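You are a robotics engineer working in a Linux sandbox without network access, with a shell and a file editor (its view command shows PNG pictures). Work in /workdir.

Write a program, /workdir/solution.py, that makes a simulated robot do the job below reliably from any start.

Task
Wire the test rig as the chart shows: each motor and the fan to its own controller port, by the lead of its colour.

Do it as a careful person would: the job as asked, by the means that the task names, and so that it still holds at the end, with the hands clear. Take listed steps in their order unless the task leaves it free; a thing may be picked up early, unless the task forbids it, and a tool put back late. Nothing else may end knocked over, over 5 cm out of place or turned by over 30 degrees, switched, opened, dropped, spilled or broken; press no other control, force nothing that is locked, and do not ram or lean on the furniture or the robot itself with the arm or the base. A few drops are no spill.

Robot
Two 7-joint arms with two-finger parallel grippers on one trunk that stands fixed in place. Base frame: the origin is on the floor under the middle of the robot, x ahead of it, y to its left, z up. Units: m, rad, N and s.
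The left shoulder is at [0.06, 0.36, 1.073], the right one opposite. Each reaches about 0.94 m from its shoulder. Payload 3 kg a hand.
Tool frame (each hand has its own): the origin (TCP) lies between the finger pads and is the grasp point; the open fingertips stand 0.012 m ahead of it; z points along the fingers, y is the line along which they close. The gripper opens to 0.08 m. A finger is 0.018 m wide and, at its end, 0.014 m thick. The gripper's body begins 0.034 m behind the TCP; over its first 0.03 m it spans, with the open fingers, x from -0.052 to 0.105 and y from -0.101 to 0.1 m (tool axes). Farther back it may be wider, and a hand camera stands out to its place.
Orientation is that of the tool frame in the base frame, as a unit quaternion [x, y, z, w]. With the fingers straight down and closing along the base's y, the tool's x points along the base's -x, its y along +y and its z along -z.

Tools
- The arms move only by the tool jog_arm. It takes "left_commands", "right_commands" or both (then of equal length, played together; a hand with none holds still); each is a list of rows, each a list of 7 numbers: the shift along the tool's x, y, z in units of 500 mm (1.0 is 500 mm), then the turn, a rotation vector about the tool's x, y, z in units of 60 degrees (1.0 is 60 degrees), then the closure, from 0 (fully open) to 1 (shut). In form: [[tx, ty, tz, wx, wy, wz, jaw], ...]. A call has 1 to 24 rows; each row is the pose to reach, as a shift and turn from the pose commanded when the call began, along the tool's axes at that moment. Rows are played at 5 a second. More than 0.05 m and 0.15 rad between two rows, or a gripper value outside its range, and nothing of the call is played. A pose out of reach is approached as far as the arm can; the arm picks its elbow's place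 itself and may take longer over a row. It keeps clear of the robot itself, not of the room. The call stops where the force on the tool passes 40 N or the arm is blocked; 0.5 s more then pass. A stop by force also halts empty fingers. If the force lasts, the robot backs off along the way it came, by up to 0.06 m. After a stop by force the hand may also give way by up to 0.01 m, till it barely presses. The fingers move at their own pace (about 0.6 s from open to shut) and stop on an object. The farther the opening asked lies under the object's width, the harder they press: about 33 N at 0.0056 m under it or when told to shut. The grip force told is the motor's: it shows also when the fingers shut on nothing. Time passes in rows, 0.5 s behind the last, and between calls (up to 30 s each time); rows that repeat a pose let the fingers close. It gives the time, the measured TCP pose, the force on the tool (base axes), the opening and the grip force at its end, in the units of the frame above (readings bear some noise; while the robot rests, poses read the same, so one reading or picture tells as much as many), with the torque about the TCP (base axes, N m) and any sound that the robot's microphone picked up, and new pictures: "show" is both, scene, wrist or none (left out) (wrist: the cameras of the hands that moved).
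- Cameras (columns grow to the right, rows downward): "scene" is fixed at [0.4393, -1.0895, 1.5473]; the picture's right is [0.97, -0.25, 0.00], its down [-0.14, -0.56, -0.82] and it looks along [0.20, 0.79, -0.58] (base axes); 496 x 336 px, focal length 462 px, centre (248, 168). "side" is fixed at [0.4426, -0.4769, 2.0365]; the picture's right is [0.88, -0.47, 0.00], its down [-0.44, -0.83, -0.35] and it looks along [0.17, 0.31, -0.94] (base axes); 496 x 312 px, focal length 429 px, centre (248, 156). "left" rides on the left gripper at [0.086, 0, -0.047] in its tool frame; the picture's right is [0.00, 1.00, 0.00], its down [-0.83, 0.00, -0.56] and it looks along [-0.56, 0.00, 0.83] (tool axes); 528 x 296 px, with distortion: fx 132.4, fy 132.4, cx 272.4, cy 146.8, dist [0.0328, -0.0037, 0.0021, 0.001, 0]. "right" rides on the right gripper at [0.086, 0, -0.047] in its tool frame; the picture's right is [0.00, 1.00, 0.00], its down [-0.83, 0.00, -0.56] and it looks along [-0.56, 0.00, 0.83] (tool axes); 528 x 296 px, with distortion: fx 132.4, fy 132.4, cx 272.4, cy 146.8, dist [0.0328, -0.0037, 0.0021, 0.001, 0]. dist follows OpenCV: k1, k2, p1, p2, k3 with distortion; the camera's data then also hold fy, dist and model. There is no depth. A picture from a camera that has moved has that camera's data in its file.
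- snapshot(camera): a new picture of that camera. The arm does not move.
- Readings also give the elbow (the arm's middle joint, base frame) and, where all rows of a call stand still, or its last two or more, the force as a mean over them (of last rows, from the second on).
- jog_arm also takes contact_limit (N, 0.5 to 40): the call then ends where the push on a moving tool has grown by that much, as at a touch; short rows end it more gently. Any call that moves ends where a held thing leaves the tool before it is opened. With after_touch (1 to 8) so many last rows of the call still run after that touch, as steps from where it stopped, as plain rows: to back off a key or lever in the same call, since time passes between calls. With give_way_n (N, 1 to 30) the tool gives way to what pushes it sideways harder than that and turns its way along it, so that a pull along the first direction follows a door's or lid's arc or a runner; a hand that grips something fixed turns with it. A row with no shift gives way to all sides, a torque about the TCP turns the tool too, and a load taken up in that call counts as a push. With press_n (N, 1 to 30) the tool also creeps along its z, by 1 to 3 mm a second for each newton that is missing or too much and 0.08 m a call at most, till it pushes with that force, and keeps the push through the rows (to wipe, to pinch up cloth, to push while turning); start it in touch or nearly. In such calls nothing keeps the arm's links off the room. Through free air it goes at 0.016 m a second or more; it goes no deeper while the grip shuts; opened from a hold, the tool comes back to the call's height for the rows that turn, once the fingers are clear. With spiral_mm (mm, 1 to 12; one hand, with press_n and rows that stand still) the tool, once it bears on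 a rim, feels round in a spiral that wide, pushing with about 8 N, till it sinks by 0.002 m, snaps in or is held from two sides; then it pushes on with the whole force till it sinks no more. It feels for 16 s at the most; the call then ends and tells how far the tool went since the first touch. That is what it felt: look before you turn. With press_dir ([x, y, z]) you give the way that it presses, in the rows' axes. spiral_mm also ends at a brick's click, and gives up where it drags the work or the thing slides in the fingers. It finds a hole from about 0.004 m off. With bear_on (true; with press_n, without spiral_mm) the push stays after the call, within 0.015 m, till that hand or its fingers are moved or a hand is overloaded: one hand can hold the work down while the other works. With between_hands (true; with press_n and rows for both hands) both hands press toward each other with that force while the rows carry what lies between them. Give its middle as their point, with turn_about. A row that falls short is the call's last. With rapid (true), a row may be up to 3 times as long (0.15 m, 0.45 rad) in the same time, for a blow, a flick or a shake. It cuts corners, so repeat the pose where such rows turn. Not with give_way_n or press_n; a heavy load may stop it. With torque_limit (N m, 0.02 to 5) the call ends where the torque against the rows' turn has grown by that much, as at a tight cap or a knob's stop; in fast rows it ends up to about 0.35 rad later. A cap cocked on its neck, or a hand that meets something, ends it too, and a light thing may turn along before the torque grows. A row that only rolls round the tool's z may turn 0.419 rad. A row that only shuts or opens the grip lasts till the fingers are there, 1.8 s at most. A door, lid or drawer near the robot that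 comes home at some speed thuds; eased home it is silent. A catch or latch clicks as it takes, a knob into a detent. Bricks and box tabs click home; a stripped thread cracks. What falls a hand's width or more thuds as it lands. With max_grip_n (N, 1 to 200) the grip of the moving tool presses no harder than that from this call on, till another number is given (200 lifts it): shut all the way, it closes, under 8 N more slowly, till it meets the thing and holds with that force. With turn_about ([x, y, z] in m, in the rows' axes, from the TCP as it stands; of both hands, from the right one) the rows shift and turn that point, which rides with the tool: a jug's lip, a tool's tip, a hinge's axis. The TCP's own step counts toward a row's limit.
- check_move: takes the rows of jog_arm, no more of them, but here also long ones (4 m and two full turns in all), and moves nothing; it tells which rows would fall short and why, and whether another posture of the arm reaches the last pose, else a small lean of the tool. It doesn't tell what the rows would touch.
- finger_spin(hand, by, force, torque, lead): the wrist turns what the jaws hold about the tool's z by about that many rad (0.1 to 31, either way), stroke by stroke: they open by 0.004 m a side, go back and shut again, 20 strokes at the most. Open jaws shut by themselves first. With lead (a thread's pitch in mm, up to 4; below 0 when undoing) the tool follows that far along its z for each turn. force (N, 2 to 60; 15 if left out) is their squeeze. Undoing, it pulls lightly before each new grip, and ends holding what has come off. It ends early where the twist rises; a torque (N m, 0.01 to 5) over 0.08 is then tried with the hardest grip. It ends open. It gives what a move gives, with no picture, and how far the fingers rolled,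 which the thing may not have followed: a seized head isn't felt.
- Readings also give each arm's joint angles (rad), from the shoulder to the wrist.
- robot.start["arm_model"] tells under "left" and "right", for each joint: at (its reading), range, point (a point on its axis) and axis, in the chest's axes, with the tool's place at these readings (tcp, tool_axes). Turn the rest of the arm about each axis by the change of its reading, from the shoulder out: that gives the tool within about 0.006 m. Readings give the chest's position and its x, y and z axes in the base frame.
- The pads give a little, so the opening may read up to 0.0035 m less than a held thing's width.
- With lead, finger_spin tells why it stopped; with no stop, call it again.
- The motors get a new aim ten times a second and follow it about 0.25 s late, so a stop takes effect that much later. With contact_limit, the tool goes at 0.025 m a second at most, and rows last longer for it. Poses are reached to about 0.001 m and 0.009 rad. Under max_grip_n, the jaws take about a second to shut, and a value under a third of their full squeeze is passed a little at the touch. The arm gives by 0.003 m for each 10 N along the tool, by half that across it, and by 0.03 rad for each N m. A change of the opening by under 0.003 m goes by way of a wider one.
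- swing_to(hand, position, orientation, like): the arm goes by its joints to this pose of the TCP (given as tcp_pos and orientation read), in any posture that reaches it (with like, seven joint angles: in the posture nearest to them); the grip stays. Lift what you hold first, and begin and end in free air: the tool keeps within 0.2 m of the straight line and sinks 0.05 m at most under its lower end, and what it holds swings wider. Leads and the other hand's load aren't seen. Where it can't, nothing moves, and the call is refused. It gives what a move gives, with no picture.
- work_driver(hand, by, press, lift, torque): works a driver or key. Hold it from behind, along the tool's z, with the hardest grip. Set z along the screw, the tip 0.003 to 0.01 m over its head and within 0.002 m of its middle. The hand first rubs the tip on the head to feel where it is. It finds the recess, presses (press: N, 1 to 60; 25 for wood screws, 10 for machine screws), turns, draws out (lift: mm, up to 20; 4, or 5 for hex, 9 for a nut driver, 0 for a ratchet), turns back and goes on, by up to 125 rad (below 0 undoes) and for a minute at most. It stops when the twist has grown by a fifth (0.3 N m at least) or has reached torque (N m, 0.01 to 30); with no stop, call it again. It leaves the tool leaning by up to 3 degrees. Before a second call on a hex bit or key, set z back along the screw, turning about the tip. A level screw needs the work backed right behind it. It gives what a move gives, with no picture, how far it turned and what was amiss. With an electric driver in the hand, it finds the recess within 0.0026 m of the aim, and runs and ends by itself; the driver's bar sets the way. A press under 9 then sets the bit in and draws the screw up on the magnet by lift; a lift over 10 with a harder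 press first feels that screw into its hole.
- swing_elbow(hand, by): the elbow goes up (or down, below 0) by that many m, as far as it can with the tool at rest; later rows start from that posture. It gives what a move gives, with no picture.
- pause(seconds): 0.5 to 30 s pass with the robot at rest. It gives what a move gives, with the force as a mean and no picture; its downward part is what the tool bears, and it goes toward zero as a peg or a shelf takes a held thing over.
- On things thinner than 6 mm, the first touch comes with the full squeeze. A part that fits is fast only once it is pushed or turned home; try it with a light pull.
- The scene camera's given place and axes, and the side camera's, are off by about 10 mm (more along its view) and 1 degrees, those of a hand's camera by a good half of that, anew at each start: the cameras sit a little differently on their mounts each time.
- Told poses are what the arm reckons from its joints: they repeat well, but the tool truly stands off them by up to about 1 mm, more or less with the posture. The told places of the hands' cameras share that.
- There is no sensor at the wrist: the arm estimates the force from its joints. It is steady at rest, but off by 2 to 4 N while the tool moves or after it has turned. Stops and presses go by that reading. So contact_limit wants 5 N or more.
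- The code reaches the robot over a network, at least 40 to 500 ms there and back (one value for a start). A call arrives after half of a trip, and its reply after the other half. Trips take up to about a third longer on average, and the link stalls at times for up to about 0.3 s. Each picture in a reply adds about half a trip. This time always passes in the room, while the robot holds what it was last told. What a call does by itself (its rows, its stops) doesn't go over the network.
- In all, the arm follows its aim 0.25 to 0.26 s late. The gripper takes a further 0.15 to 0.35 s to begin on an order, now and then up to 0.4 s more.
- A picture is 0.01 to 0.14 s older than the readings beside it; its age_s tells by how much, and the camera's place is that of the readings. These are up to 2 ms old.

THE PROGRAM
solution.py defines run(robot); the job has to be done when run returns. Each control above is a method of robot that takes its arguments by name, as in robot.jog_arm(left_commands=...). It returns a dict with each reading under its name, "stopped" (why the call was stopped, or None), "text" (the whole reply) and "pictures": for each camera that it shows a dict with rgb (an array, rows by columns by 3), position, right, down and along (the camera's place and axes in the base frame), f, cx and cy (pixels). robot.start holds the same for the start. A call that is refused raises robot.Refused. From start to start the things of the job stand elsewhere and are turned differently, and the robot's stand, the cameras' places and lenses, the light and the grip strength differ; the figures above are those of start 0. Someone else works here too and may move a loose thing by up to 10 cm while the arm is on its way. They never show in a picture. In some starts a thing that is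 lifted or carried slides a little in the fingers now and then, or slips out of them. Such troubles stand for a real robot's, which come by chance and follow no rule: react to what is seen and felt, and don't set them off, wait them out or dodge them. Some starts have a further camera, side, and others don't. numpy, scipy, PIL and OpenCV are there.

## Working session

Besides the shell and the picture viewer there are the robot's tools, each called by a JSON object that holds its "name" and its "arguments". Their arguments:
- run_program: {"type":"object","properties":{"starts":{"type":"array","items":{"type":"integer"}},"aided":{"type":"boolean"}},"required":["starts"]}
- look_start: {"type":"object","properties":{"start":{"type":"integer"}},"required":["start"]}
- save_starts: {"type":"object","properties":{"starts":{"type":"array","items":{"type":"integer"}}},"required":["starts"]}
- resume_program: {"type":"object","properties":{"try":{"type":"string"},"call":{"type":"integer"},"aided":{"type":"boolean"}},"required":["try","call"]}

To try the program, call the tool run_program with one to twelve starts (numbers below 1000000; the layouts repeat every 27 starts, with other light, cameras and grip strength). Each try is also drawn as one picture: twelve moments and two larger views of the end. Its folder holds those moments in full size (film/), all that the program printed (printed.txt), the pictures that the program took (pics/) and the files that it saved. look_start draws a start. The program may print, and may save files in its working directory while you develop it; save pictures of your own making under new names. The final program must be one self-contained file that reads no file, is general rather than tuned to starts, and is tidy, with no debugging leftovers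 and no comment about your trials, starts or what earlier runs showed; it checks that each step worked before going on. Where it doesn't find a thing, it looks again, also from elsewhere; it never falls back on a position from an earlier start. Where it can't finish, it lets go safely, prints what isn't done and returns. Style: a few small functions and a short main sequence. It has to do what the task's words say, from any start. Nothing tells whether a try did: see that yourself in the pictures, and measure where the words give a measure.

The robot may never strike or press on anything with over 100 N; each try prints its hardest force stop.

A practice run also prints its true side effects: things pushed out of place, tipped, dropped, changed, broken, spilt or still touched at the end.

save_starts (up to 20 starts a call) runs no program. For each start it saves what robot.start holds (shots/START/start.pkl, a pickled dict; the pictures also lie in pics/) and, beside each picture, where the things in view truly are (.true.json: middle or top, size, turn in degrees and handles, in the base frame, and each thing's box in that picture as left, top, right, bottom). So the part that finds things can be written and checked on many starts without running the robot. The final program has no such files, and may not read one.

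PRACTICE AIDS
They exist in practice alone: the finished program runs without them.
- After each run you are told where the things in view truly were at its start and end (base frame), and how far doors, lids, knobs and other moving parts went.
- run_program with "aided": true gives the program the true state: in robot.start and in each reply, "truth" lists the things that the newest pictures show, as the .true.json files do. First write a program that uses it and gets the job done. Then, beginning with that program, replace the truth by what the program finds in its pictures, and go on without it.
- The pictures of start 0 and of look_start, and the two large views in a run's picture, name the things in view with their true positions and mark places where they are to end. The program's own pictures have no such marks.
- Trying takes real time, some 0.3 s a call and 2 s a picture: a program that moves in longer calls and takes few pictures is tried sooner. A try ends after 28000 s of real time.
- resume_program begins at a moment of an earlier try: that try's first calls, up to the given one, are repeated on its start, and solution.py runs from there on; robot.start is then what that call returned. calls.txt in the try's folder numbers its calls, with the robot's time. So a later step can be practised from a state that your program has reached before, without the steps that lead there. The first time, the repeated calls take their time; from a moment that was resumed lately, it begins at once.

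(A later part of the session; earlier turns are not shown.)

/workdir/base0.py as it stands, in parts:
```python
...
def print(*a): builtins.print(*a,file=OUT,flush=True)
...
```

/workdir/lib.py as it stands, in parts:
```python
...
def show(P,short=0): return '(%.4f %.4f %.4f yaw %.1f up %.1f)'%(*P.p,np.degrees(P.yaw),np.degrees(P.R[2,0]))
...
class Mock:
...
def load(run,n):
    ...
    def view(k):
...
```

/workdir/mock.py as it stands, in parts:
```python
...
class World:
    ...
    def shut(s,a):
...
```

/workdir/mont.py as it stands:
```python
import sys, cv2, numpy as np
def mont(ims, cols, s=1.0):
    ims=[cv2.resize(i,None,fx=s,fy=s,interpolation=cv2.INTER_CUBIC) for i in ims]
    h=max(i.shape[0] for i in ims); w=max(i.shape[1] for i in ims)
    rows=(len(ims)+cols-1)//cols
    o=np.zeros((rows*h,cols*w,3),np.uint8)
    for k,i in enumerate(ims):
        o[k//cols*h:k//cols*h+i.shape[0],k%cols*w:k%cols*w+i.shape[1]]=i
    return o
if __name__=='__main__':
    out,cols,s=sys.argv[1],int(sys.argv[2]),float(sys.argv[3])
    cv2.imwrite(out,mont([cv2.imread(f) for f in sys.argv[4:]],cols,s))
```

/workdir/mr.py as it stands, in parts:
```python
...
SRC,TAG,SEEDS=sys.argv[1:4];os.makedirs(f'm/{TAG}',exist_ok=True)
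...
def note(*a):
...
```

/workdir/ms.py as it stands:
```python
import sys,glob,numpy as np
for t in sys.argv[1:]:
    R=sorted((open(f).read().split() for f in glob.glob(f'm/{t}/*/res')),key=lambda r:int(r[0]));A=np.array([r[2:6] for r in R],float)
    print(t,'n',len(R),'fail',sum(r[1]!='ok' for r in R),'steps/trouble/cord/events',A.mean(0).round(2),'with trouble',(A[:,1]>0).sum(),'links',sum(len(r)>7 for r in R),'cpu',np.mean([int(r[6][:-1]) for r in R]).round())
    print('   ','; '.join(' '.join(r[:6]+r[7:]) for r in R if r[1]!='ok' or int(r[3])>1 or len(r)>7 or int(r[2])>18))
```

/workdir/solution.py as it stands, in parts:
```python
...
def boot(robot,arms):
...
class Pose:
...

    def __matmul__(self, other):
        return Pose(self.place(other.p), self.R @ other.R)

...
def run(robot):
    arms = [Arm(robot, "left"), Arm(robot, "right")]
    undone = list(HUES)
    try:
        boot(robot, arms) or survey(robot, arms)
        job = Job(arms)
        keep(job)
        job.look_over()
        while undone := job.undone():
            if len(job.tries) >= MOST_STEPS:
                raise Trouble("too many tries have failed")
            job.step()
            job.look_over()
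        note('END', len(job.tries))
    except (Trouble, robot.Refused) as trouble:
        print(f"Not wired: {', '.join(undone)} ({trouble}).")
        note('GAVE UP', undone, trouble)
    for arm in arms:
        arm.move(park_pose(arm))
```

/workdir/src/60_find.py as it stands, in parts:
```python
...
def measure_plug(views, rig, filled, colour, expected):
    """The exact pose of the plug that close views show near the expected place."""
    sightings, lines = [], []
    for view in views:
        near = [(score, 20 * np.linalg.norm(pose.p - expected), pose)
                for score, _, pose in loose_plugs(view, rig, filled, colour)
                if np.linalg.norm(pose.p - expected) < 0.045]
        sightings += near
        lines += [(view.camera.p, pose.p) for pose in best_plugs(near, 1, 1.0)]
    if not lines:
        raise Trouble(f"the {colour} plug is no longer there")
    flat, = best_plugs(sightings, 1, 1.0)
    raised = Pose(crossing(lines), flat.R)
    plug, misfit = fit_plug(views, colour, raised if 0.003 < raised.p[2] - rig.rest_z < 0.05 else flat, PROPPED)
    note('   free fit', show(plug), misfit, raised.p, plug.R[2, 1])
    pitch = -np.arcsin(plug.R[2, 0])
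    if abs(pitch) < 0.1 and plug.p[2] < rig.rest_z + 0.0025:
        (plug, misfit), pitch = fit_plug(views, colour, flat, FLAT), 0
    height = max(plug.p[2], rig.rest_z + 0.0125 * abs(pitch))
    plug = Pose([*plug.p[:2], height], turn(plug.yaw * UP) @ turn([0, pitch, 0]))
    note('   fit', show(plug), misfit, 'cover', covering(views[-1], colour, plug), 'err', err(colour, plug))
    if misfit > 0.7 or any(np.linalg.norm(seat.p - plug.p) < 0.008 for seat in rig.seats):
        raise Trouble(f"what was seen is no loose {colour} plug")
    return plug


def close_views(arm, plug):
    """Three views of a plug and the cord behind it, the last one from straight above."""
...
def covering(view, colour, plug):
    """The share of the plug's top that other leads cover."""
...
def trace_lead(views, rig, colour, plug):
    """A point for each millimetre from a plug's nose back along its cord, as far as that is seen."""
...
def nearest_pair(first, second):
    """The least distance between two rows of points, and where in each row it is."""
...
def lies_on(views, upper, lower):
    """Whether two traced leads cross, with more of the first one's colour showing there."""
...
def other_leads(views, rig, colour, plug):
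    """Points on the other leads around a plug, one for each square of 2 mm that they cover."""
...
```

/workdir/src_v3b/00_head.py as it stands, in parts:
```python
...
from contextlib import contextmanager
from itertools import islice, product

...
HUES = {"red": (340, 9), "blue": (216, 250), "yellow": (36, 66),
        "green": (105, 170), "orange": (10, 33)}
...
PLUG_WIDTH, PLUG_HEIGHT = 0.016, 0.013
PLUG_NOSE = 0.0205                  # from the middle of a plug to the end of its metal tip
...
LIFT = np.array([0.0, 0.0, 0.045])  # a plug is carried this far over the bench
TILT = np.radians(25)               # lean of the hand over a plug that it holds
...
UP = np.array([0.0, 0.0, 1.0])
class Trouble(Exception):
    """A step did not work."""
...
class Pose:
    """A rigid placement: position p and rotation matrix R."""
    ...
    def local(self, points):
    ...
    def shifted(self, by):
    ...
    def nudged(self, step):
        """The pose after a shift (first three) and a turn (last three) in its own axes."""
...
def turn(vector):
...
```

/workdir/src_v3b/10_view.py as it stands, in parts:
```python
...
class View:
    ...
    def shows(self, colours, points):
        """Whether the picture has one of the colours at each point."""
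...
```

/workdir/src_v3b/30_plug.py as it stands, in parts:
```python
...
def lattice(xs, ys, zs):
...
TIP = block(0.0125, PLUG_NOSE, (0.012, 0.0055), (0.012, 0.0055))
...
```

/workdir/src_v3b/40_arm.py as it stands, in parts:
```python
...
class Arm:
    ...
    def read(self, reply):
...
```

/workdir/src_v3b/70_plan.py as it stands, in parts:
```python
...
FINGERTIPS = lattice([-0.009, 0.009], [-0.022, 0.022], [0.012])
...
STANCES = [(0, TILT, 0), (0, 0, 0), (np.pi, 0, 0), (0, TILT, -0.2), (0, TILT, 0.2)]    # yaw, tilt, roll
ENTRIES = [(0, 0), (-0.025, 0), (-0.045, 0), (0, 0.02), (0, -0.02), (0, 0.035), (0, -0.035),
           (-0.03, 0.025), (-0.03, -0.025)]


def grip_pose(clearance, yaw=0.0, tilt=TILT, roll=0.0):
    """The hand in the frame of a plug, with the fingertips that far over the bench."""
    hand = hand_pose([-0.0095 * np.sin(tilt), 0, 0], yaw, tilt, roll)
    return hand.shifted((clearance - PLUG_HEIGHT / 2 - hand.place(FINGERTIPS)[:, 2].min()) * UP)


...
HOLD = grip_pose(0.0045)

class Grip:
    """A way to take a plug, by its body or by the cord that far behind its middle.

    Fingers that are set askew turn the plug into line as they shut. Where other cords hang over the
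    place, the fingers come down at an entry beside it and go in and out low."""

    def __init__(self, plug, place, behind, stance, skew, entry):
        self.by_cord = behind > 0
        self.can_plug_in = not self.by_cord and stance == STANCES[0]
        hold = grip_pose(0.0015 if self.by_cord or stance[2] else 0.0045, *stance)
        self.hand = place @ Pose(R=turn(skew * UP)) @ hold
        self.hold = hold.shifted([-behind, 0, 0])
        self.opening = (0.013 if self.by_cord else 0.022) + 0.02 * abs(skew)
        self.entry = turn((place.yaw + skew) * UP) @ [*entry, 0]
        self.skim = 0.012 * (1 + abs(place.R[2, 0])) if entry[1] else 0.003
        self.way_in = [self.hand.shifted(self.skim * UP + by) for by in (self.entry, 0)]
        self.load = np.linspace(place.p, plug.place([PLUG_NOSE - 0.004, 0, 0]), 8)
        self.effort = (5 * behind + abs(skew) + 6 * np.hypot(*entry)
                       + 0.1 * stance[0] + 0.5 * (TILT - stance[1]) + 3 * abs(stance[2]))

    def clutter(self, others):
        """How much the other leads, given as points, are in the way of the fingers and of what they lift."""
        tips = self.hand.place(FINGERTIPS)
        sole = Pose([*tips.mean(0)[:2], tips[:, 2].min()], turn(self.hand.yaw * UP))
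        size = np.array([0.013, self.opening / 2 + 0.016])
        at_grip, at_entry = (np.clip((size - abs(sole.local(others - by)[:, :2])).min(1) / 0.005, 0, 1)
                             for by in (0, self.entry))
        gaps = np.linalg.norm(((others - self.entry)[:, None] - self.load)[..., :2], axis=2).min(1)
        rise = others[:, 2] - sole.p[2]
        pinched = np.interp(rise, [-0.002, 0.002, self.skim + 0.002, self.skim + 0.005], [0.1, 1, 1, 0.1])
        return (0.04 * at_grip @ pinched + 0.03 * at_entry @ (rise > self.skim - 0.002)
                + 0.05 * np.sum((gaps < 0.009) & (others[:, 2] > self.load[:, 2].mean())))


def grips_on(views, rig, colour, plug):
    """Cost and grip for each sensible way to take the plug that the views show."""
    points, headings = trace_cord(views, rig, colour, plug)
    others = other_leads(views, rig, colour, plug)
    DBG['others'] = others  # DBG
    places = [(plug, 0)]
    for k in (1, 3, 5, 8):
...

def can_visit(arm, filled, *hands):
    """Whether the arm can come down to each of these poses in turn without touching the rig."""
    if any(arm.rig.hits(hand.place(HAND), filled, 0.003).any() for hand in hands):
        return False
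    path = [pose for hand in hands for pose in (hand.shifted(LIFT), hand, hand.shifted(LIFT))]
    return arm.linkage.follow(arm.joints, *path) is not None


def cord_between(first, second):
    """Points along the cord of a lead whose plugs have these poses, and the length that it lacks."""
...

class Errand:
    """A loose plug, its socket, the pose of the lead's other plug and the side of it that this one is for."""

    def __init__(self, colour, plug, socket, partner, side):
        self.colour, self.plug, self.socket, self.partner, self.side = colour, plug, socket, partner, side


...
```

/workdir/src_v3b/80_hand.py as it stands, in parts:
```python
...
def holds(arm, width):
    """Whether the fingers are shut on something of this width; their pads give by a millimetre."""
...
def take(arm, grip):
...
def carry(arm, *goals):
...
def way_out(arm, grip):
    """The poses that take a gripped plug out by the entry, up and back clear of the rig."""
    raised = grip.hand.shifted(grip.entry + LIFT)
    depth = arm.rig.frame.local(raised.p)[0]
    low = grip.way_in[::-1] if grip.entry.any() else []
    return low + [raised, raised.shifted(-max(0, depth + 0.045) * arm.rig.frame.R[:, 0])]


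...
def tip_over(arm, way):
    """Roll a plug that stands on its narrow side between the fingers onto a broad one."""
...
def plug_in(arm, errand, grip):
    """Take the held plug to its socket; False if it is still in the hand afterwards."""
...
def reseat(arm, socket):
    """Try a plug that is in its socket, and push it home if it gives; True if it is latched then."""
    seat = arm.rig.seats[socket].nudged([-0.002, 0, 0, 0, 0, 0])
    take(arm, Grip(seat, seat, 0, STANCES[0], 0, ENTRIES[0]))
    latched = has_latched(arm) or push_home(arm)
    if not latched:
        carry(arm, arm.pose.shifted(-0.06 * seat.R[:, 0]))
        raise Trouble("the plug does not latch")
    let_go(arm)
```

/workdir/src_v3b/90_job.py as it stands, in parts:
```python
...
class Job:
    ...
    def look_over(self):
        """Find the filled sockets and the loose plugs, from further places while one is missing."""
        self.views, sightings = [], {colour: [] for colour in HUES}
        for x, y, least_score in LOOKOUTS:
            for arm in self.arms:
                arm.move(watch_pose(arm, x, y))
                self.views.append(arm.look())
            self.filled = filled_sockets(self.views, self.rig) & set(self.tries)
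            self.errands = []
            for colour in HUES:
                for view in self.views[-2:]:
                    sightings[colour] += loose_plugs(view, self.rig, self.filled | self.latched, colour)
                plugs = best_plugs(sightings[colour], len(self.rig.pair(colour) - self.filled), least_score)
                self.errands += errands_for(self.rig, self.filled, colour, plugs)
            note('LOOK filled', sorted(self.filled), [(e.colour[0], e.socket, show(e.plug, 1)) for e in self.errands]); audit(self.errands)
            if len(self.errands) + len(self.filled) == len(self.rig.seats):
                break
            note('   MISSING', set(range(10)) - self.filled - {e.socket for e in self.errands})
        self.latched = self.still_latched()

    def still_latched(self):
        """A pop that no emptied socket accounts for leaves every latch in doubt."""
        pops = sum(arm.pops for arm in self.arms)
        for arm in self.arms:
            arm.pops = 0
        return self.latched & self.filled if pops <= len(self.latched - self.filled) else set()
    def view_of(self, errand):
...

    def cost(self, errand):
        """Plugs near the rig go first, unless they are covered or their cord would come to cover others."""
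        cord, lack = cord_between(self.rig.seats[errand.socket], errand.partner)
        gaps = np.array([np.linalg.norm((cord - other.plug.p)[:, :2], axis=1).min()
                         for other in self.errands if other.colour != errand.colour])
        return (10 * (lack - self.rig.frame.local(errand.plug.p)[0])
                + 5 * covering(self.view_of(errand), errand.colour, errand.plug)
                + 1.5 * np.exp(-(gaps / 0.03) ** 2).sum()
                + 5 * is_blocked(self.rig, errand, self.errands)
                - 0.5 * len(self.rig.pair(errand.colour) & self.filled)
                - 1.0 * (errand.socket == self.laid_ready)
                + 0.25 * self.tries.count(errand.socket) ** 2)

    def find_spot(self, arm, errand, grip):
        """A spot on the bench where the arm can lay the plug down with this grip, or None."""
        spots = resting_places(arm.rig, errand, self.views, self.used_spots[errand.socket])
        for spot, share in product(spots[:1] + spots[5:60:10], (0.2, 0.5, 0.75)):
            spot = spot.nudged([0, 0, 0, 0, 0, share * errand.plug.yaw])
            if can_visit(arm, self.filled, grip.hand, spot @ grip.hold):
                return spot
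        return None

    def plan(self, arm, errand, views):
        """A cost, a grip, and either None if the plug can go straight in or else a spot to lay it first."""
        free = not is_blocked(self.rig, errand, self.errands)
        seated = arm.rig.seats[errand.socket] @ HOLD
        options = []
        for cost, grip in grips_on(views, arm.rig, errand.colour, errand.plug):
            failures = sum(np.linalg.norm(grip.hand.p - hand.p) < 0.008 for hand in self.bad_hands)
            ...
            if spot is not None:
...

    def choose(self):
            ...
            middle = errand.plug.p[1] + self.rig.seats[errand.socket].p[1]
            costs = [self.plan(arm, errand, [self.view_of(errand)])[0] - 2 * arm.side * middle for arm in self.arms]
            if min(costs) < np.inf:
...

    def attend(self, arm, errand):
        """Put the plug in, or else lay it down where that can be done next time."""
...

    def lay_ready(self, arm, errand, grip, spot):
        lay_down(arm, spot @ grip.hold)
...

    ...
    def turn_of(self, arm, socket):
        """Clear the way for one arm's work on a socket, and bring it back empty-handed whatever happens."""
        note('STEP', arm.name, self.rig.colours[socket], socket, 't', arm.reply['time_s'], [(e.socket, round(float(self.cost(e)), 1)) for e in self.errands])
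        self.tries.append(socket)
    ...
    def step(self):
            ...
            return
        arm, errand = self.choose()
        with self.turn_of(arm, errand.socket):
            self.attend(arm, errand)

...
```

```bash
cd /workdir && python - <<'E'
s=open('src/70_plan.py').read()
a=s.index('class Grip');b=s.index('def can_visit')
s=s[:a]+'''class Grip:
    """A way to take a plug, by its body or by the cord that far behind its middle.

    Fingers that are set askew turn the plug into line as they shut. Where other cords hang over the
    place, the fingers come down at an entry beside it and go in low. They leave low too: by the entry,
    or else by a pull that draws the plug out from under those cords."""

    def __init__(self, plug, place, behind=0.0, stance=STANCES[0], skew=0.0, entry=(0, 0), pull=0.0):
        self.by_cord = behind > 0
        self.can_plug_in = not self.by_cord and stance == STANCES[0]
        hold = grip_pose(0.0015 if self.by_cord or stance[2] else 0.0045, *stance)
        self.hand = place @ Pose(R=turn(skew * UP)) @ hold
        self.hold = hold.shifted([-behind, 0, 0])
        self.opening = (0.013 if self.by_cord else 0.022) + 0.02 * abs(skew)
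        self.entry = turn((place.yaw + skew) * UP) @ [*entry, 0]
        self.exit = pull * (place.p - plug.p) * [1, 1, 0] / behind if pull else self.entry
        self.skim = 0.012 * (1 + abs(place.R[2, 0])) if entry[1] else 0.003
        self.way_in = [self.hand.shifted(self.skim * UP + by) for by in (self.entry, 0)]
        self.way_out = [self.hand.shifted(0.003 * UP + by) for by in (0, self.exit)] if pull else self.way_in[::-1]
        self.load = np.linspace(place.p, plug.place([PLUG_NOSE - 0.004, 0, 0]), 12)
        self.effort = (5 * behind + abs(skew) + 6 * np.hypot(*entry) + 3 * pull
                       + 0.1 * stance[0] + 0.5 * (TILT - stance[1]) + 3 * abs(stance[2]))

    def clutter(self, others):
        """How much the other leads, given as points, are in the way of the fingers and of what they lift."""
        tips = self.hand.place(FINGERTIPS)
        sole = Pose([*tips.mean(0)[:2], tips[:, 2].min()], turn(self.hand.yaw * UP))
        size = np.array([0.013, self.opening / 2 + 0.016])
        at_grip, at_entry, at_exit = (np.clip((size - abs(sole.local(others - by)[:, :2])).min(1) / 0.005, 0, 1)
                                      for by in (0, self.entry, 0.7 * self.exit))
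        gaps = np.linalg.norm(((others - self.exit)[:, None] - self.load)[..., :2], axis=2).min(1)
        rise = others[:, 2] - sole.p[2]
        pinched = np.interp(rise, [-0.002, 0.002, self.skim + 0.002, self.skim + 0.005], [0.1, 1, 1, 0.1])
        return (0.04 * at_grip @ pinched + 0.03 * at_entry @ (rise > self.skim - 0.002) + 0.005 * at_exit @ (rise > 0)
                + 0.05 * np.sum((gaps < 0.009) & (others[:, 2] > self.load[:, 2].mean())))


def grips_on(views, rig, colour, plug, link_cost):
    """Cost and grip for each sensible way to take the plug that the views show.

    Lifting a plug whose cord passes under another one links the two leads, at the given cost."""
    trace, others = trace_lead(views, rig, colour, plug), other_leads(views, rig, colour, plug)
    DBG['others'] = others  # DBG
    offsets = others[:, None] - trace
    under = np.flatnonzero(((np.linalg.norm(offsets[..., :2], axis=2) < 0.003) & (offsets[..., 2] > 0.004)).any(0))
    places = [(plug, 0, 0, np.any(under > 45))]
    for k in (50, 60, 70, 85, 105, 125, 145):
        if k + 10 < len(trace):
            ahead = trace[k - 5] - trace[k + 5]
            place = Pose([*trace[k, :2], max(rig.rest_z, trace[k, 2] - 0.002)], turn(np.arctan2(ahead[1], ahead[0]) * UP))
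            places.append((place, 0.001 * k - PLUG_NOSE, 0.001 * max(under[under < k] + 10, default=0), np.any(under > k)))
    for (place, behind, pull, links), stance, skew in product(places, STANCES, (0, -0.2, 0.2, -0.4, 0.4)):
        grips = [Grip(plug, place, behind, stance, skew * (1.8 if behind else 1), entry, pull) for entry in ENTRIES]
        costs = [grip.effort + grip.clutter(others) + link_cost * links for grip in grips]
        yield from ((cost, grip) for cost, grip in zip(costs, grips) if cost <= costs[0])


'''+s[b:]
a=s.index('class Errand')
s=s[:a]+'''def enclosure(rig, colour, plug):
    """From 0 to 1, how far a plug on the bench lies within the loop that a lead makes when wired."""
    first, second = (rig.seats[number] for number in rig.pair(colour))
    loop = np.r_[first.place([[0.05, 0, 0]]), cord_between(first, second)[0], second.place([[0.05, 0, 0]])]
    depth = max(cv2.pointPolygonTest(np.float32(loop[:, :2]), end[:2], True)
                for end in plug.place([[-PLUG_NOSE, 0, 0], [PLUG_NOSE, 0, 0]]))
    return np.interp(depth, [-0.025, 0.015], [0, 1])


def link_cost(rig, colour, other):
    """Two linked leads pull on each other the harder, the farther apart their sockets are."""
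    first, second = (rig.along[list(rig.pair(name))] for name in (colour, other))
    return W_LINK * max(0, first.min() - second.max(), second.min() - first.max())


def hindrance(rig, colour, plug, other):
    """How bad it is to wire the other lead while a plug of this colour lies there."""
    return enclosure(rig, other, plug) * (W_LOOP + link_cost(rig, colour, other))


class Errand:
    """A loose plug, its socket, the pose of the lead's other plug and the side of it that this one is for."""

    def __init__(self, colour, plug, socket, partner, side):
        self.colour, self.plug, self.socket, self.partner, self.side = colour, plug, socket, partner, side
        self.lies_on = set()

    def hinders(self, rig, other):
        return (other != self.colour) * (hindrance(rig, self.colour, self.plug, other) + W_TOP * (other in self.lies_on))


def errands_for(rig, filled, colour, plugs):
    """Pair the loose plugs of a lead with its empty sockets, left with left."""
    pair = rig.pair(colour)
    leftward = sum((plug.R[:, 1] for plug in plugs), rig.frame.R[:, 1])
    plugs = sorted(plugs, key=lambda plug: -plug.p @ leftward)
    ends = plugs + [rig.seats[number] for number in pair & filled]
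    return [Errand(colour, plug, socket, partner, 1 if socket == min(pair) else -1)
            for plug, socket, partner in zip(plugs, sorted(pair - filled), ends[::-1])]


def is_blocked(rig, errand, errands):
    """Whether another loose plug lies so near the socket that it could not be taken afterwards."""
    seat = rig.seats[errand.socket]
    return any(np.linalg.norm(seat.local(other.plug.p)[:2] / [0.06, 0.04]) < 1
               for other in errands if other is not errand)


def resting_places(rig, errand, views, used, unwired):
    """Spots for the plug, the best first: beside the lead's other plug, not yet used, free of cords
    and out of the way of the leads that are to be wired before it."""
    room = lattice(np.arange(-0.045, 0.03, 0.003), np.arange(-0.024, 0.025, 0.003), [0.004])
    beside = rig.frame.local(errand.partner.p)[1] + 0.11 * errand.side
    wanted = np.clip(rig.along[errand.socket], beside - 0.03, beside + 0.03)
    spots = []
    for back, aside in product(np.arange(0, 0.11, 0.015), np.arange(-0.15, 0.151, 0.015)):
        spot = Pose([*rig.frame.place([-0.08 - back, wanted + aside, 0])[:2], rig.rest_z + 0.002], rig.frame.R)
        cord, lack = cord_between(spot, errand.partner)
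        points = np.r_[spot.place(room), np.linspace(cord[:19], cord[1:20], 8).reshape(-1, 3)]
        clutter = np.mean([view.shows(set(HUES) - {errand.colour}, points) for view in views])
        crowding = max(0, 0.07 - np.linalg.norm(spot.p - errand.partner.p))
        way = np.hypot(back, aside) + 0.3 * np.linalg.norm(spot.p - errand.plug.p)
        way += 0.04 * sum(np.linalg.norm(spot.p - other.p) < 0.025 for other in used)
        nuisance = sum(hindrance(rig, errand.colour, spot, other.colour)
                       + W_TOP * (nearest_pair(np.r_[[spot.p], cord[:20]], other.trace[::4])[0] < 0.012) for other in unwired)
        spots.append((0.7 * clutter + 3 * (lack + crowding) + way + 0.05 * nuisance, spot))
    return [spot for _, spot in sorted(spots, key=lambda pair: pair[0])]


'''
s=s.replace("def grip_pose(","W_LINK, W_LOOP, W_TOP, W_ASIDE, W_START, W_TWIST, W_GAP, W_NEAR, W_LACK = 30, 1.0, 3.0, 2.0, 2.0, 10, 1.0, 5, 10\n\n\ndef grip_pose(")
open('src/70_plan.py','w').write(s)

s=open('src/80_hand.py').read()
s=s.replace('''    """The poses that take a gripped plug out by the entry, up and back clear of the rig."""
    raised = grip.hand.shifted(grip.entry + LIFT)''','''    """The poses that take a gripped plug out from under other cords, up and back clear of the rig."""
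    raised = grip.hand.shifted(grip.exit + LIFT)''').replace("low = grip.way_in[::-1] if grip.entry.any() else []","low = grip.way_out if grip.exit.any() else []").replace("Grip(seat, seat, 0, STANCES[0], 0, ENTRIES[0])","Grip(seat, seat)")
open('src/80_hand.py','w').write(s)

s=open('src/60_find.py').read()
s=s.replace('''    if misfit > 0.7 or any(''','''    if misfit > 0.7 and len(lines) == len(views):
        return raised
    if misfit > 0.7 or any(''')
open('src/60_find.py','w').write(s)

s=open('src/90_job.py').read()
s=s.replace('''        self.latched = self.still_latched()
''','''        self.latched = self.still_latched()
        for errand in self.errands:
            errand.trace = trace_lead(self.views[:2], self.rig, errand.colour, errand.plug)
        for upper, lower in product(self.errands, self.errands):
            if upper.colour != lower.colour and lies_on(self.views[:2], upper.trace, lower.trace):
                upper.lies_on.add(lower.colour)
''')
a=s.index('    def cost(');b=s.index('    def lay_ready')
s=s[:a]+'''    def rivals(self, errand):
        return [other for other in self.errands if other.colour != errand.colour]

    def cost(self, errand, aside):
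        """How ill advised it is to plug this plug in now, or to lay it aside."""
        rig, rivals = self.rig, self.rivals(errand)
        nuisance = sum(errand.hinders(rig, colour) for colour in {other.colour for other in rivals})
        cost = (5 * covering(self.view_of(errand), errand.colour, errand.plug) - 0.1 * nuisance
                + 0.25 * self.tries.count(errand.socket) ** 2)
        if aside:
            return (cost + W_ASIDE + W_TOP * sum(errand.colour in other.lies_on for other in rivals)
                    + 10 * (nuisance < 0.5) + 2 * len(self.used_spots[errand.socket]))
        seat = rig.seats[errand.socket]
        cord, lack = cord_between(seat, errand.partner)
        twist = max(0, 0.07 + errand.side * seat.local(errand.partner.p)[1])
        gaps = np.array([nearest_pair(cord[:, :2], other.plug.p[:2])[0] for other in rivals])
        return (cost + sum(other.hinders(rig, errand.colour) for other in rivals)
                + W_LACK * lack + W_TWIST * twist + W_GAP * np.exp(-(gaps / 0.03) ** 2).sum()
                + W_NEAR * (errand.partner.p - errand.plug.p) @ seat.R[:, 0]
                + 5 * is_blocked(rig, errand, self.errands) - W_START * len(rig.pair(errand.colour) & self.filled)
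                - 1.0 * (errand.socket == self.laid_ready))

    def find_spot(self, arm, errand, grip, spots):
        """One of the spots where the arm can lay the plug down with this grip, or None."""
        for spot, share in product(spots[:1] + spots[5:60:10], (0.2, 0.5, 0.75)):
            spot = spot.nudged([0, 0, 0, 0, 0, share * errand.plug.yaw])
            if can_visit(arm, self.filled, grip.hand, spot @ grip.hold):
                return spot
        return None

    def spots(self, arm, errand, aside):
        return resting_places(arm.rig, errand, self.views, self.used_spots[errand.socket], self.rivals(errand) * aside)

    def plan(self, arm, errand, aside, views):
        """A cost, a grip, and either None if the plug goes straight in or else a spot to lay it."""
        seated, spots = arm.rig.seats[errand.socket] @ HOLD, self.spots(arm, errand, aside)
        link = sum(enclosure(self.rig, colour, errand.plug) * link_cost(self.rig, errand.colour, colour)
                   for colour in HUES if self.rig.pair(colour) <= self.filled)
        options = []
        for cost, grip in grips_on(views, arm.rig, errand.colour, errand.plug, 1.5 * link):
            failures = sum(np.linalg.norm(grip.hand.p - hand.p) < 0.008 for hand in self.bad_hands)
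            options.append((cost + failures + 0.7 * (not aside and not grip.can_plug_in), grip))
        reachable = ((cost, grip) for cost, grip in sorted(options, key=lambda option: option[0])
                     if can_visit(arm, self.filled, grip.way_in[0], grip.hand, grip.way_out[-1]))
        for cost, grip in islice(reachable, 12):
            if not aside and grip.can_plug_in and can_visit(arm, self.filled, grip.hand, seated):
                return cost, grip, None
            spot = self.find_spot(arm, errand, grip, spots)
            if spot is not None:
                return cost + 1, grip, spot
        return np.inf, None, None

    def choose(self):
        for errand, aside in sorted(product(self.errands, (False, True)), key=lambda choice: self.cost(*choice)):
            middle = errand.plug.p[1] + self.rig.seats[errand.socket].p[1]
            costs = [self.plan(arm, errand, aside, [self.view_of(errand)])[0] - 2 * arm.side * middle for arm in self.arms]
            if min(costs) < np.inf:
                return self.arms[np.argmin(costs)], errand, aside
        raise Trouble("no loose plug is in sight and within reach")

    def attend(self, arm, errand, aside):
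        """Put the plug in, or else lay it down out of the way or where that can be done next time."""
        note('   ASIDE' if aside else '')
        views = close_views(arm, errand.plug)
        errand.plug = measure_plug(views, arm.rig, self.filled, errand.colour, errand.plug.p)
        c, grip, spot = self.plan(arm, errand, aside, views)
        if grip is None:
            raise Trouble(f"the {errand.colour} plug cannot be gripped")
        note('   GRIP', 'c%.2f e%.2f k%.2f' % (c, grip.effort, grip.clutter(DBG['others'])), 'yaw%.0f' % np.degrees(grip.hand.yaw), 'cord%.0f' % (grip.hold.p[0] * 1e3) if grip.by_cord else '', 'entry%s' % (grip.entry[:2] * 1e3).round() if grip.entry.any() else '', 'PULL%s' % (grip.exit[:2] * 1e3).round() if grip.exit is not grip.entry else '', 'STAGE ' + show(spot, 1) if spot else '')
        self.bad_hands.append(grip.hand)
        take(arm, grip)
        self.bad_hands.pop()
        if holds(arm, PLUG_HEIGHT):
            note('   TIP OVER')
            tip_over(arm, (-1) ** self.tries.count(errand.socket))
        elif spot is not None:
            carry(arm, *way_out(arm, grip))
            self.lay_ready(arm, errand, grip, spot)
            self.laid_ready = None if aside else errand.socket
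        elif plug_in(arm, errand, grip):
            self.latched.add(errand.socket)
            note('   OK')
        else:
            note('   NOT IN')
            self.lay_ready(arm, errand, grip, self.find_spot(arm, errand, grip, self.spots(arm, errand, False)) or errand.plug)

'''+s[b:]
s=s.replace("[(e.socket, round(float(self.cost(e)), 1)) for e in self.errands]","[(e.socket, ''.join(c[0] for c in e.lies_on), round(float(self.cost(e, False)), 1), round(float(self.cost(e, True)), 1)) for e in self.errands]")
s=s.replace("arm, errand = self.choose()","arm, errand, aside = self.choose()").replace("self.attend(arm, errand)","self.attend(arm, errand, aside)")
open('src/90_job.py','w').write(s)
E
sed -i 's/other.plug.p\[:2\])\[0\]/other.plug.p[None, :2])[0]/' src/90_job.py
python -m cProfile -o m/prof mr.py src t 24; python ms.py t v3; python sm.py ../m/t/24; python -c "
import pstats;pstats.Stats('m/prof').strip_dirs().sort_stats('cumtime').print_stats(32)" | awk '{print $1,$4,$6}' | tail -30 | tr '\n' ';'
```

```text
t n 1 fail 0 steps/trouble/cord/events [13.  0.  0.  0.] with trouble 0 links 0 cpu 94.0
    
v3 n 8 fail 0 steps/trouble/cord/events [12.    0.75  1.12  0.25] with trouble 1 links 3 cpu 41.0
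    24 ok 21 6 5 2 by2; 27 ok 11 0 0 0 go3; 29 ok 10 0 0 0 by2
== ../m/t/24
[4] R green 5:  @0.739 -0.112 6° w15.2 held(-0.4 -0.3 0°) push 0s(0.8 -0.0 0.0) OK
[28] R green 8:  @0.753 -0.220 -19° w15.2 held(-0.1 -0.3 0°) push 0s(0.8 -0.0 0.0) OK
[52] R orange 6:  @0.663 -0.267 -11° w15.2 held(-0.1 -0.4 -0°) push 0s(0.8 0.0 0.1) OK
[76] R orange 9:  @0.676 -0.342 -68° w15.2 held(-0.1 -0.4 -0°) push 0s(0.8 -0.0 0.2) OK
[101] L blue 1: ASIDE @0.692 0.043 -18° c1.00 e0.00 k0.00 yaw-18 STAGE 0.610 0.097 -3 w15.2
[123] L yellow 4: ASIDE @0.734 0.113 10° c1.00 e0.00 k0.00 yaw10 STAGE 0.670 0.002 2 w15.2
[145] L red 2:  @0.763 0.236 20° w15.2 held(0.3 -0.3 0°) push 0s(0.5 0.0 0.1) OK
[169] L red 0:  @0.703 0.289 59° w15.2 held(-0.5 -0.5 0°) push 0s(0.7 -0.0 0.2) OK
[194] R blue 3: ASIDE @0.653 -0.064 -5° c1.16 e0.00 k0.16 yaw-5 STAGE 0.700 0.052 0 w15.2
[216] R yellow 7:  @0.731 0.010 43° w15.2 held(-0.5 -0.5 -0°) push 0s(1.2 0.0 0.3) OK
[240] R yellow 4:  @0.694 0.023 59° c0.83 e0.23 k0.60 yaw59 entry[ 6. -39.]  w15.2 held(-0.2 -0.2 -0°) push 0s(0.9 0.0 -0.0) OK
[265] L blue 3:  @0.695 0.052 46° w15.2 held(-0.1 -0.3 -0°) push 0s(0.9 0.0 0.0) OK
[289] L blue 1:  @0.612 0.117 71° c0.07 e0.00 k0.07 yaw71  w15.2 held(-0.0 -0.3 -0°) push 0s(0.7 0.0 0.1) OK END 13
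80558 16.645 10_view.py:34(project);62424 15.253 10_view.py:60(sample);1046680 13.333 {method;39 12.781 90_job.py:83(spots);39 12.780 70_plan.py:150(resting_places);110 11.274 60_find.py:80(trace_lead);68850 9.737 70_plan.py:33(__init__);39 8.676 60_find.py:124(other_leads);359 8.386 60_find.py:7(loose_plugs);13 8.315 60_find.py:37(measure_plug);13199 8.248 70_plan.py:91(cord_between);31075 7.846 {built-in;15496 6.920 {built-in;152665 6.042 _linalg.py:2623(norm);26 5.702 30_plug.py:68(fit_plug);275452 5.648 70_plan.py:54(<genexpr>);180 5.370 30_plug.py:100(rough_plug);300256 5.026 00_head.py:48(local);7651 4.993 10_view.py:54(sees);6424 4.657 70_plan.py:117(hindrance);437311 4.556 {method;6505 4.542 70_plan.py:102(enclosure);1124423 4.370 00_head.py:45(place);335114 4.330 _index_tricks_impl.py:344(__getitem__);437311 4.301 _methods.py:45(_amin);13641 4.126 10_view.py:77(shows);4914 4.003 30_plug.py:59(misfit);495040 3.934 00_head.py:69(turn);  ;  ;
```

```bash
cd /workdir && python - <<'E'
s=open('src/70_plan.py').read()
a=s.index("        grips = [Grip(plug, place, behind, stance");b=s.index("def can_visit")
s=s[:a]+'''        least = np.inf
        for entry in ENTRIES:
            grip = Grip(plug, place, behind, stance, skew * (1.8 if behind else 1), entry, pull)
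            clutter = grip.clutter(others)
            if clutter < least:
                yield grip.effort + clutter + link_cost * links, grip
            least = min(least, clutter)
            if clutter < 0.1:
                break


'''+s[b:]
s=s.replace('''ENTRIES = [(0, 0), (-0.025, 0), (-0.045, 0), (0, 0.02), (0, -0.02), (0, 0.035), (0, -0.035),
           (-0.03, 0.025), (-0.03, -0.025)]''','''ENTRIES = [(0, 0), (0, 0.02), (0, -0.02), (-0.025, 0), (0, 0.035), (0, -0.035), (-0.03, 0.025), (-0.03, -0.025),
           (-0.045, 0)]''')
a=s.index("def enclosure");b=s.index("def link_cost")
s=s[:a]+'''@cache
def loop_of(rig, colour):
    """The outline from above of the loop that a lead makes when it is wired."""
    first, second = (rig.seats[number] for number in rig.pair(colour))
    return np.float32([first.place([0.05, 0, 0]), *cord_between(first, second)[0], second.place([0.05, 0, 0])])[:, :2]


def enclosure(rig, colour, plug):
    """From 0 to 1, how far a plug on the bench lies within a lead's loop."""
    ends = plug.place([[-PLUG_NOSE, 0, 0], [PLUG_NOSE, 0, 0]])[:, :2]
    return np.interp(max(cv2.pointPolygonTest(loop_of(rig, colour), end, True) for end in ends), [-0.025, 0.015], [0, 1])


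'''+s[b:]
s=s.replace("        self.lies_on = set()\n","        self.lies_on, self.aside = set(), False\n")
open('src/70_plan.py','w').write(s)
s=open('src/00_head.py').read()
s=s.replace("from itertools","from functools import cache\nfrom itertools")
open('src/00_head.py','w').write(s)
s=open('src/90_job.py').read()
a=s.index("    def spots(");b=s.index("    def plan(")
s=s[:a]+s[b:]
s=s.replace('''grip, spots):
        """One of the spots where the arm can lay the plug down with this grip, or None."""
''','''grip):
        """A spot on the bench where the arm can lay the plug down with this grip, or None."""
        first = self.rivals(errand) if errand.aside else []
        spots = resting_places(arm.rig, errand, self.views[:2], self.used_spots[errand.socket], first)
''').replace("seated, spots = arm.rig.seats[errand.socket] @ HOLD, self.spots(arm, errand, aside)","seated = arm.rig.seats[errand.socket] @ HOLD")
s=s.replace("grip, spots)","grip)").replace("grip, self.spots(arm, errand, False))","grip)").replace("errand, aside, views","errand, views").replace("errand, aside, [","errand, [").replace("not aside and","not errand.aside and")
s=s.replace("            middle = errand","            errand.aside = aside\n            middle = errand").replace("(costs)], errand, aside","(costs)], errand").replace("def attend(self, arm, errand, aside)","def attend(self, arm, errand)").replace("if aside else","if errand.aside else").replace("arm, errand, aside = self.choose()","arm, errand = self.choose()").replace("self.attend(arm, errand, aside)","self.attend(arm, errand)")
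s=s.replace("note('   ASIDE' if errand.aside else '')","errand.aside and note('   ASIDE')  # DBG")
open('src/90_job.py','w').write(s)
E
cat > bg.sh <<'E'
#!/bin/bash
# bg.sh TAG FIRST LAST [overrides]
cd /workdir; T=$1; A=$2; B=$3; shift 3; rm -rf m/$T; mkdir -p m/$T; cp -r ${SRC:-src} m/$T/src
python mr.py m/$T/src $T $A-$B:2 "$@" & python mr.py m/$T/src $T $((A+1))-$B:2 "$@"; wait; python ms.py $T
E
chmod +x bg.sh; sleep 560; python ms.py v3
```

```text
v3 n 46 fail 1 steps/trouble/cord/events [11.98  0.46  0.78  0.33] with trouble 12 links 6 cpu 33.0
    24 ok 21 6 5 2 by2; 27 ok 11 0 0 0 go3; 29 ok 10 0 0 0 by2; 35 FAIL 36 1 4 0; 43 ok 10 0 0 0 by2; 46 ok 11 0 1 0 by2; 60 ok 11 0 0 1 by2; 63 ok 13 2 1 0; 66 ok 15 2 0 4; 74 ok 13 3 2 0
```

```bash
cd /workdir && while pgrep -f "mr.py src_v3b" >/dev/null; do sleep 5; done; python ms.py v3; ./bg.sh a 27 86
```

```text
Still running in the background as job /tmp/bash_jobs.1000/deb7ba4e24a0 (pid 4707).
```

```bash
cd /workdir; cat /tmp/bash_jobs.1000/deb7ba4e24a0/std*; cat m/a.log m/b.log; ps aux | grep mr.py | head
```

```text
v3 n 102 fail 4 steps/trouble/cord/events [12.05  0.45  0.83  0.3 ] with trouble 24 links 12 cpu 34.0
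    24 ok 21 6 5 2 by2; 27 ok 11 0 0 0 go3; 29 ok 10 0 0 0 by2; 35 FAIL 36 1 4 0; 43 ok 10 0 0 0 by2; 46 ok 11 0 1 0 by2; 60 ok 11 0 0 1 by2; 63 ok 13 2 1 0; 66 ok 15 2 0 4; 74 ok 13 3 2 0; 75 FAIL 11 0 0 0; 78 FAIL 9 0 0 0; 79 ok 11 0 0 1 yg3; 84 FAIL 36 2 5 0; 86 ok 22 5 4 2; 92 ok 10 0 0 0 ry2; 95 ok 15 2 3 1; 99 ok 24 4 7 2; 102 ok 16 2 4 1 by2; 110 ok 10 0 0 0 by2; 117 ok 10 0 0 0 by2; 122 ok 24 4 4 2 rb3
a n 60 fail 60 steps/trouble/cord/events [0. 0. 0. 0.] with trouble 0 links 0 cpu 2.0
    27 CRASH 0 0 0 0; 28 CRASH 0 0 0 0; 29 CRASH 0 0 0 0; 30 CRASH 0 0 0 0; 31 CRASH 0 0 0 0; 32 CRASH 0 0 0 0; 33 CRASH 0 0 0 0; 34 CRASH 0 0 0 0; 35 CRASH 0 0 0 0; 36 CRASH 0 0 0 0; 37 CRASH 0 0 0 0; 38 CRASH 0 0 0 0; 39 CRASH 0 0 0 0; 40 CRASH 0 0 0 0; 41 CRASH 0 0 0 0; 42 CRASH 0 0 0 0; 43 CRASH 0 0 0 0; 44 CRASH 0 0 0 0; 45 CRASH 0 0 0 0; 46 CRASH 0 0 0 0; 47 CRASH 0 0 0 0; 48 CRASH 0 0 0 0; 49 CRASH 0 0 0 0; 50 CRASH 0 0 0 0; 51 CRASH 0 0 0 0; 52 CRASH 0 0 0 0; 53 CRASH 0 0 0 0; 54 CRASH 0 0 0 0; 55 CRASH 0 0 0 0; 56 CRASH 0 0 0 0; 57 CRASH 0 0 0 0; 58 CRASH 0 0 0 0; 59 CRASH 0 0 0 0; 60 CRASH 0 0 0 0; 61 CRASH 0 0 0 0; 62 CRASH 0 0 0 0; 63 CRASH 0 0 0 0; 64 CRASH 0 0 0 0; 65 CRASH 0 0 0 0; 66 CRASH 0 0 0 0; 67 CRASH 0 0 0 0; 68 CRASH 0 0 0 0; 69 CRASH 0 0 0 0; 70 CRASH 0 0 0 0; 71 CRASH 0 0 0 0; 72 CRASH 0 0 0 0; 73 CRASH 0 0 0 0; 74 CRASH 0 0 0 0; 75 CRASH 0 0 0 0; 76 CRASH 0 0 0 0; 77 CRASH 0 0 0 0; 78 CRASH 0 0 0 0; 79 CRASH 0 0 0 0; 80 CRASH 0 0 0 0; 81 CRASH 0 0 0 0; 82 CRASH 0 0 0 0; 83 CRASH 0 0 0 0; 84 CRASH 0 0 0 0; 85 CRASH 0 0 0 0; 86 CRASH 0 0 0 0
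agent     5411  0.0  0.0   4320  2648 ?        S    00:40   0:00 grep mr.py
```

```bash
cd /workdir && tail -6 m/a/27/out.txt
```

```text
  File "m/a/src/70_plan.py", line 118, in <genexpr>
    return np.interp(max(cv2.pointPolygonTest(loop_of(rig, colour), end, True) for end in ends), [-0.025, 0.015], [0, 1])
                         ~~~~~~~~~~~~~~~~~~~~^^^^^^^^^^^^^^^^^^^^^^^^^^^^^^^^^
cv2.error: OpenCV(4.12.0) /io/opencv/modules/imgproc/src/geometry.cpp:105: error: (-215:Assertion failed) total >= 0 && (depth == CV_32S || depth == CV_32F) in function 'pointPolygonTest'
```

```bash
cd /workdir && python - <<'E'
s=open('src/70_plan.py').read()
s=s.replace("    return np.float32([first.place([0.05, 0, 0]), *cord_between(first, second)[0], second.place([0.05, 0, 0])])[:, :2]","    points = [first.place([0.05, 0, 0]), *cord_between(first, second)[0], second.place([0.05, 0, 0])]\n    return np.float32([point[:2] for point in points])")
open('src/70_plan.py','w').write(s)
E
python mr.py src t 27 && cat m/t/27/res && (nohup ./bg.sh a 27 126 > m/a.log 2>&1 &) ; for s in 35 75 78 84; do python sm.py ../m/v3/$s | tail -3 | cut -c1-330; done; python - <<'E'
import cv2,numpy as np
R=[]
for s in (35,75,78,84):
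    im=cv2.imread(f'/workdir/m/v3/{s}/film.png');T=[im[r:r+150,c:c+400] for r in range(0,im.shape[0],150) for c in range(0,1600,400)];T=[t for t in T if t.std()>1]
    R.append(np.hstack([T[0],T[len(T)//3],T[2*len(T)//3],T[-1]]))
cv2.imwrite('/workdir/v/a.png',np.vstack(R))
E
```

```text
27 ok 16 1 1 0 59s 
[775] L blue 3: @0.704 0.049 -21° c1.00 e0.00 k0.00 yaw-21 STAGE 0.640 0.039 -4 w15.2
[797] L blue 3: @0.642 0.032 -60° c1.00 e0.00 k0.00 yaw-60 STAGE 0.640 0.009 -11 w15.2
Not wired: blue, yellow (too many tries have failed). GAVE UP ['blue', 'yellow'] too many tries have failed
[375] R yellow 7: @0.686 -0.087 -36° w15.2 held(0.2 -0.4 -0°) push 0s(0.6 -0.0 0.1) OK MISSING {9, 6} MISSING {9, 6} MISSING {9, 6} MISSING {9, 6} MISSING {9, 6}
[415] R green 8: @0.659 -0.189 -63° w15.2 held(-0.0 -0.3 0°) push 0s(0.8 0.0 0.0) OK MISSING {9, 6} MISSING {9, 6} MISSING {9, 6} MISSING {9, 6} MISSING {9, 6}
Not wired: orange (no loose plug is in sight and within reach). GAVE UP ['orange'] no loose plug is in sight and within reach
[175] R green 5: @0.706 -0.151 23° c0.09 e0.00 k0.09 yaw23  w15.2 held(0.1 -0.3 0°) push 0s(0.6 0.0 0.1) OK
[199] R orange 6: @0.720 -0.276 -1° c0.01 e0.00 k0.01 yaw-1  w15.2 held(-0.0 -0.4 -0°) push 0s(0.7 -0.0 0.2) OK
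Not wired: red (no loose plug is in sight and within reach). GAVE UP ['red'] no loose plug is in sight and within reach
[775] L blue 3: @0.704 0.151 -16° c1.00 e0.00 k0.00 yaw-16 STAGE 0.670 0.124 -3 w15.2
[797] L blue 3: @0.673 0.120 -43° c1.00 e0.00 k0.00 yaw-43 STAGE 0.640 0.154 -8 w15.2
Not wired: blue, yellow (too many tries have failed). GAVE UP ['blue', 'yellow'] too many tries have failed
```

View /workdir/v/a.png

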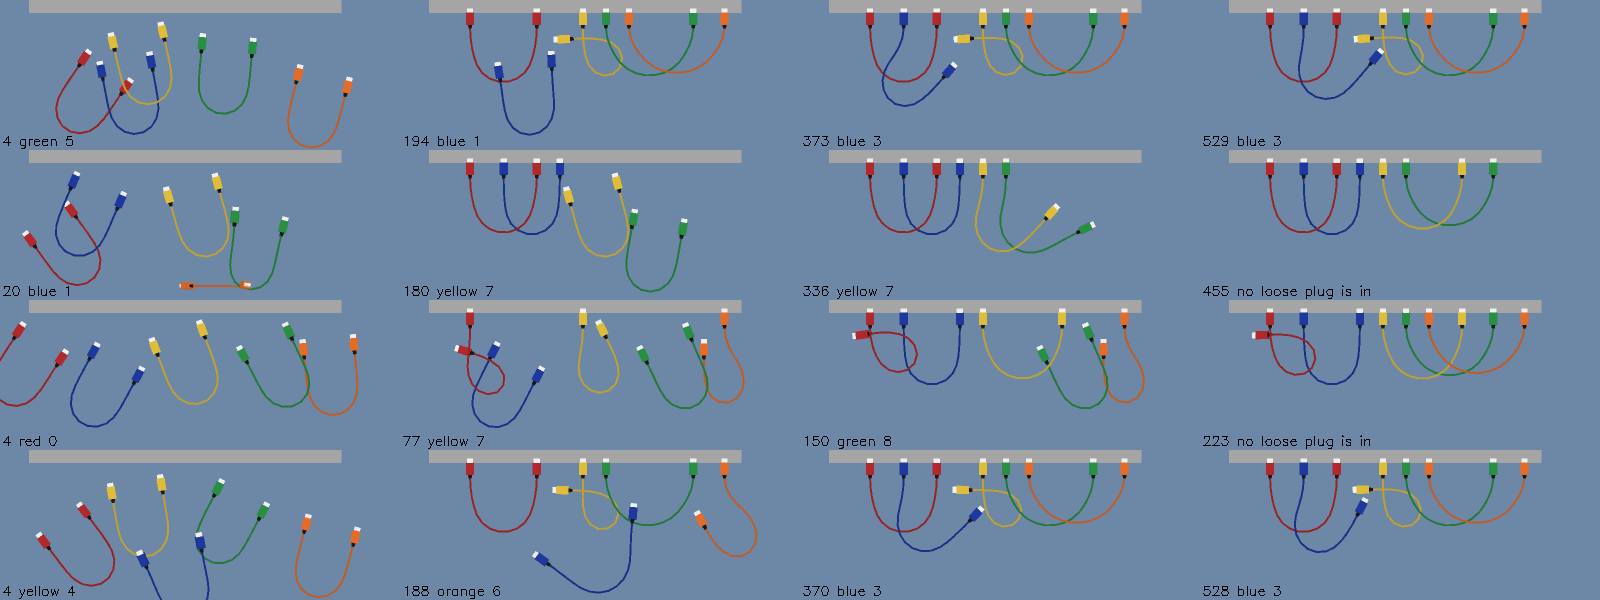

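```bash
cd /workdir && cat > mkfinal.py <<'E'
import glob,re,ast,sys
s=''.join(open(f).read() for f in sorted(glob.glob('/workdir/src/*.py')))
s='\n'.join(l for l in s.split('\n') if '# DBG' not in l and not re.match(r'\s*(note\(|tell\(|keep\(|@spied)',l))
s=s.replace('boot(robot, arms) or ','').replace('c, grip, spot = self.plan','_, grip, spot = self.plan')
t=ast.parse(s)
import builtins
load={n.id for n in ast.walk(t) if isinstance(n,ast.Name) and isinstance(n.ctx,ast.Load)}|{n.attr for n in ast.walk(t) if isinstance(n,ast.Attribute) and isinstance(n.ctx,ast.Load)}
store={n.id for n in ast.walk(t) if isinstance(n,ast.Name) and isinstance(n.ctx,ast.Store)}|{n.name for n in ast.walk(t) if isinstance(n,(ast.FunctionDef,ast.ClassDef,ast.ExceptHandler))}|{n.arg for n in ast.walk(t) if isinstance(n,ast.arg)}|{n.asname or n.name for n in ast.walk(t) if isinstance(n,ast.alias)}|{n.attr for n in ast.walk(t) if isinstance(n,ast.Attribute) and isinstance(n.ctx,ast.Store)}
print('unused',store-load-{None,'_','run','__init__','__matmul__'});print('undefined',{n.id for n in ast.walk(t) if isinstance(n,ast.Name)}-store-set(dir(builtins)))
print('long lines',[i+1 for i,l in enumerate(s.split('\n')) if len(l)>120],'lines',s.count('\n'))
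open(sys.argv[1] if len(sys.argv)>1 else '/workdir/solution.py','w').write(s)
E
python mkfinal.py /tmp/final.py; sleep 570
```

```text
unused set()
undefined set()
long lines [821, 822, 865, 887, 923] lines 1231
```

```bash
cd /workdir && sleep 560; python ms.py a
```

```text
a n 60 fail 2 steps/trouble/cord/events [11.55  0.25  0.62  0.13] with trouble 12 links 2 cpu 37.0
    42 FAIL 8 1 1 2; 46 ok 15 2 3 0; 62 ok 11 0 0 0 by2; 63 ok 16 3 2 0; 75 FAIL 9 0 0 0; 88 ok 11 0 0 0 rb3
```

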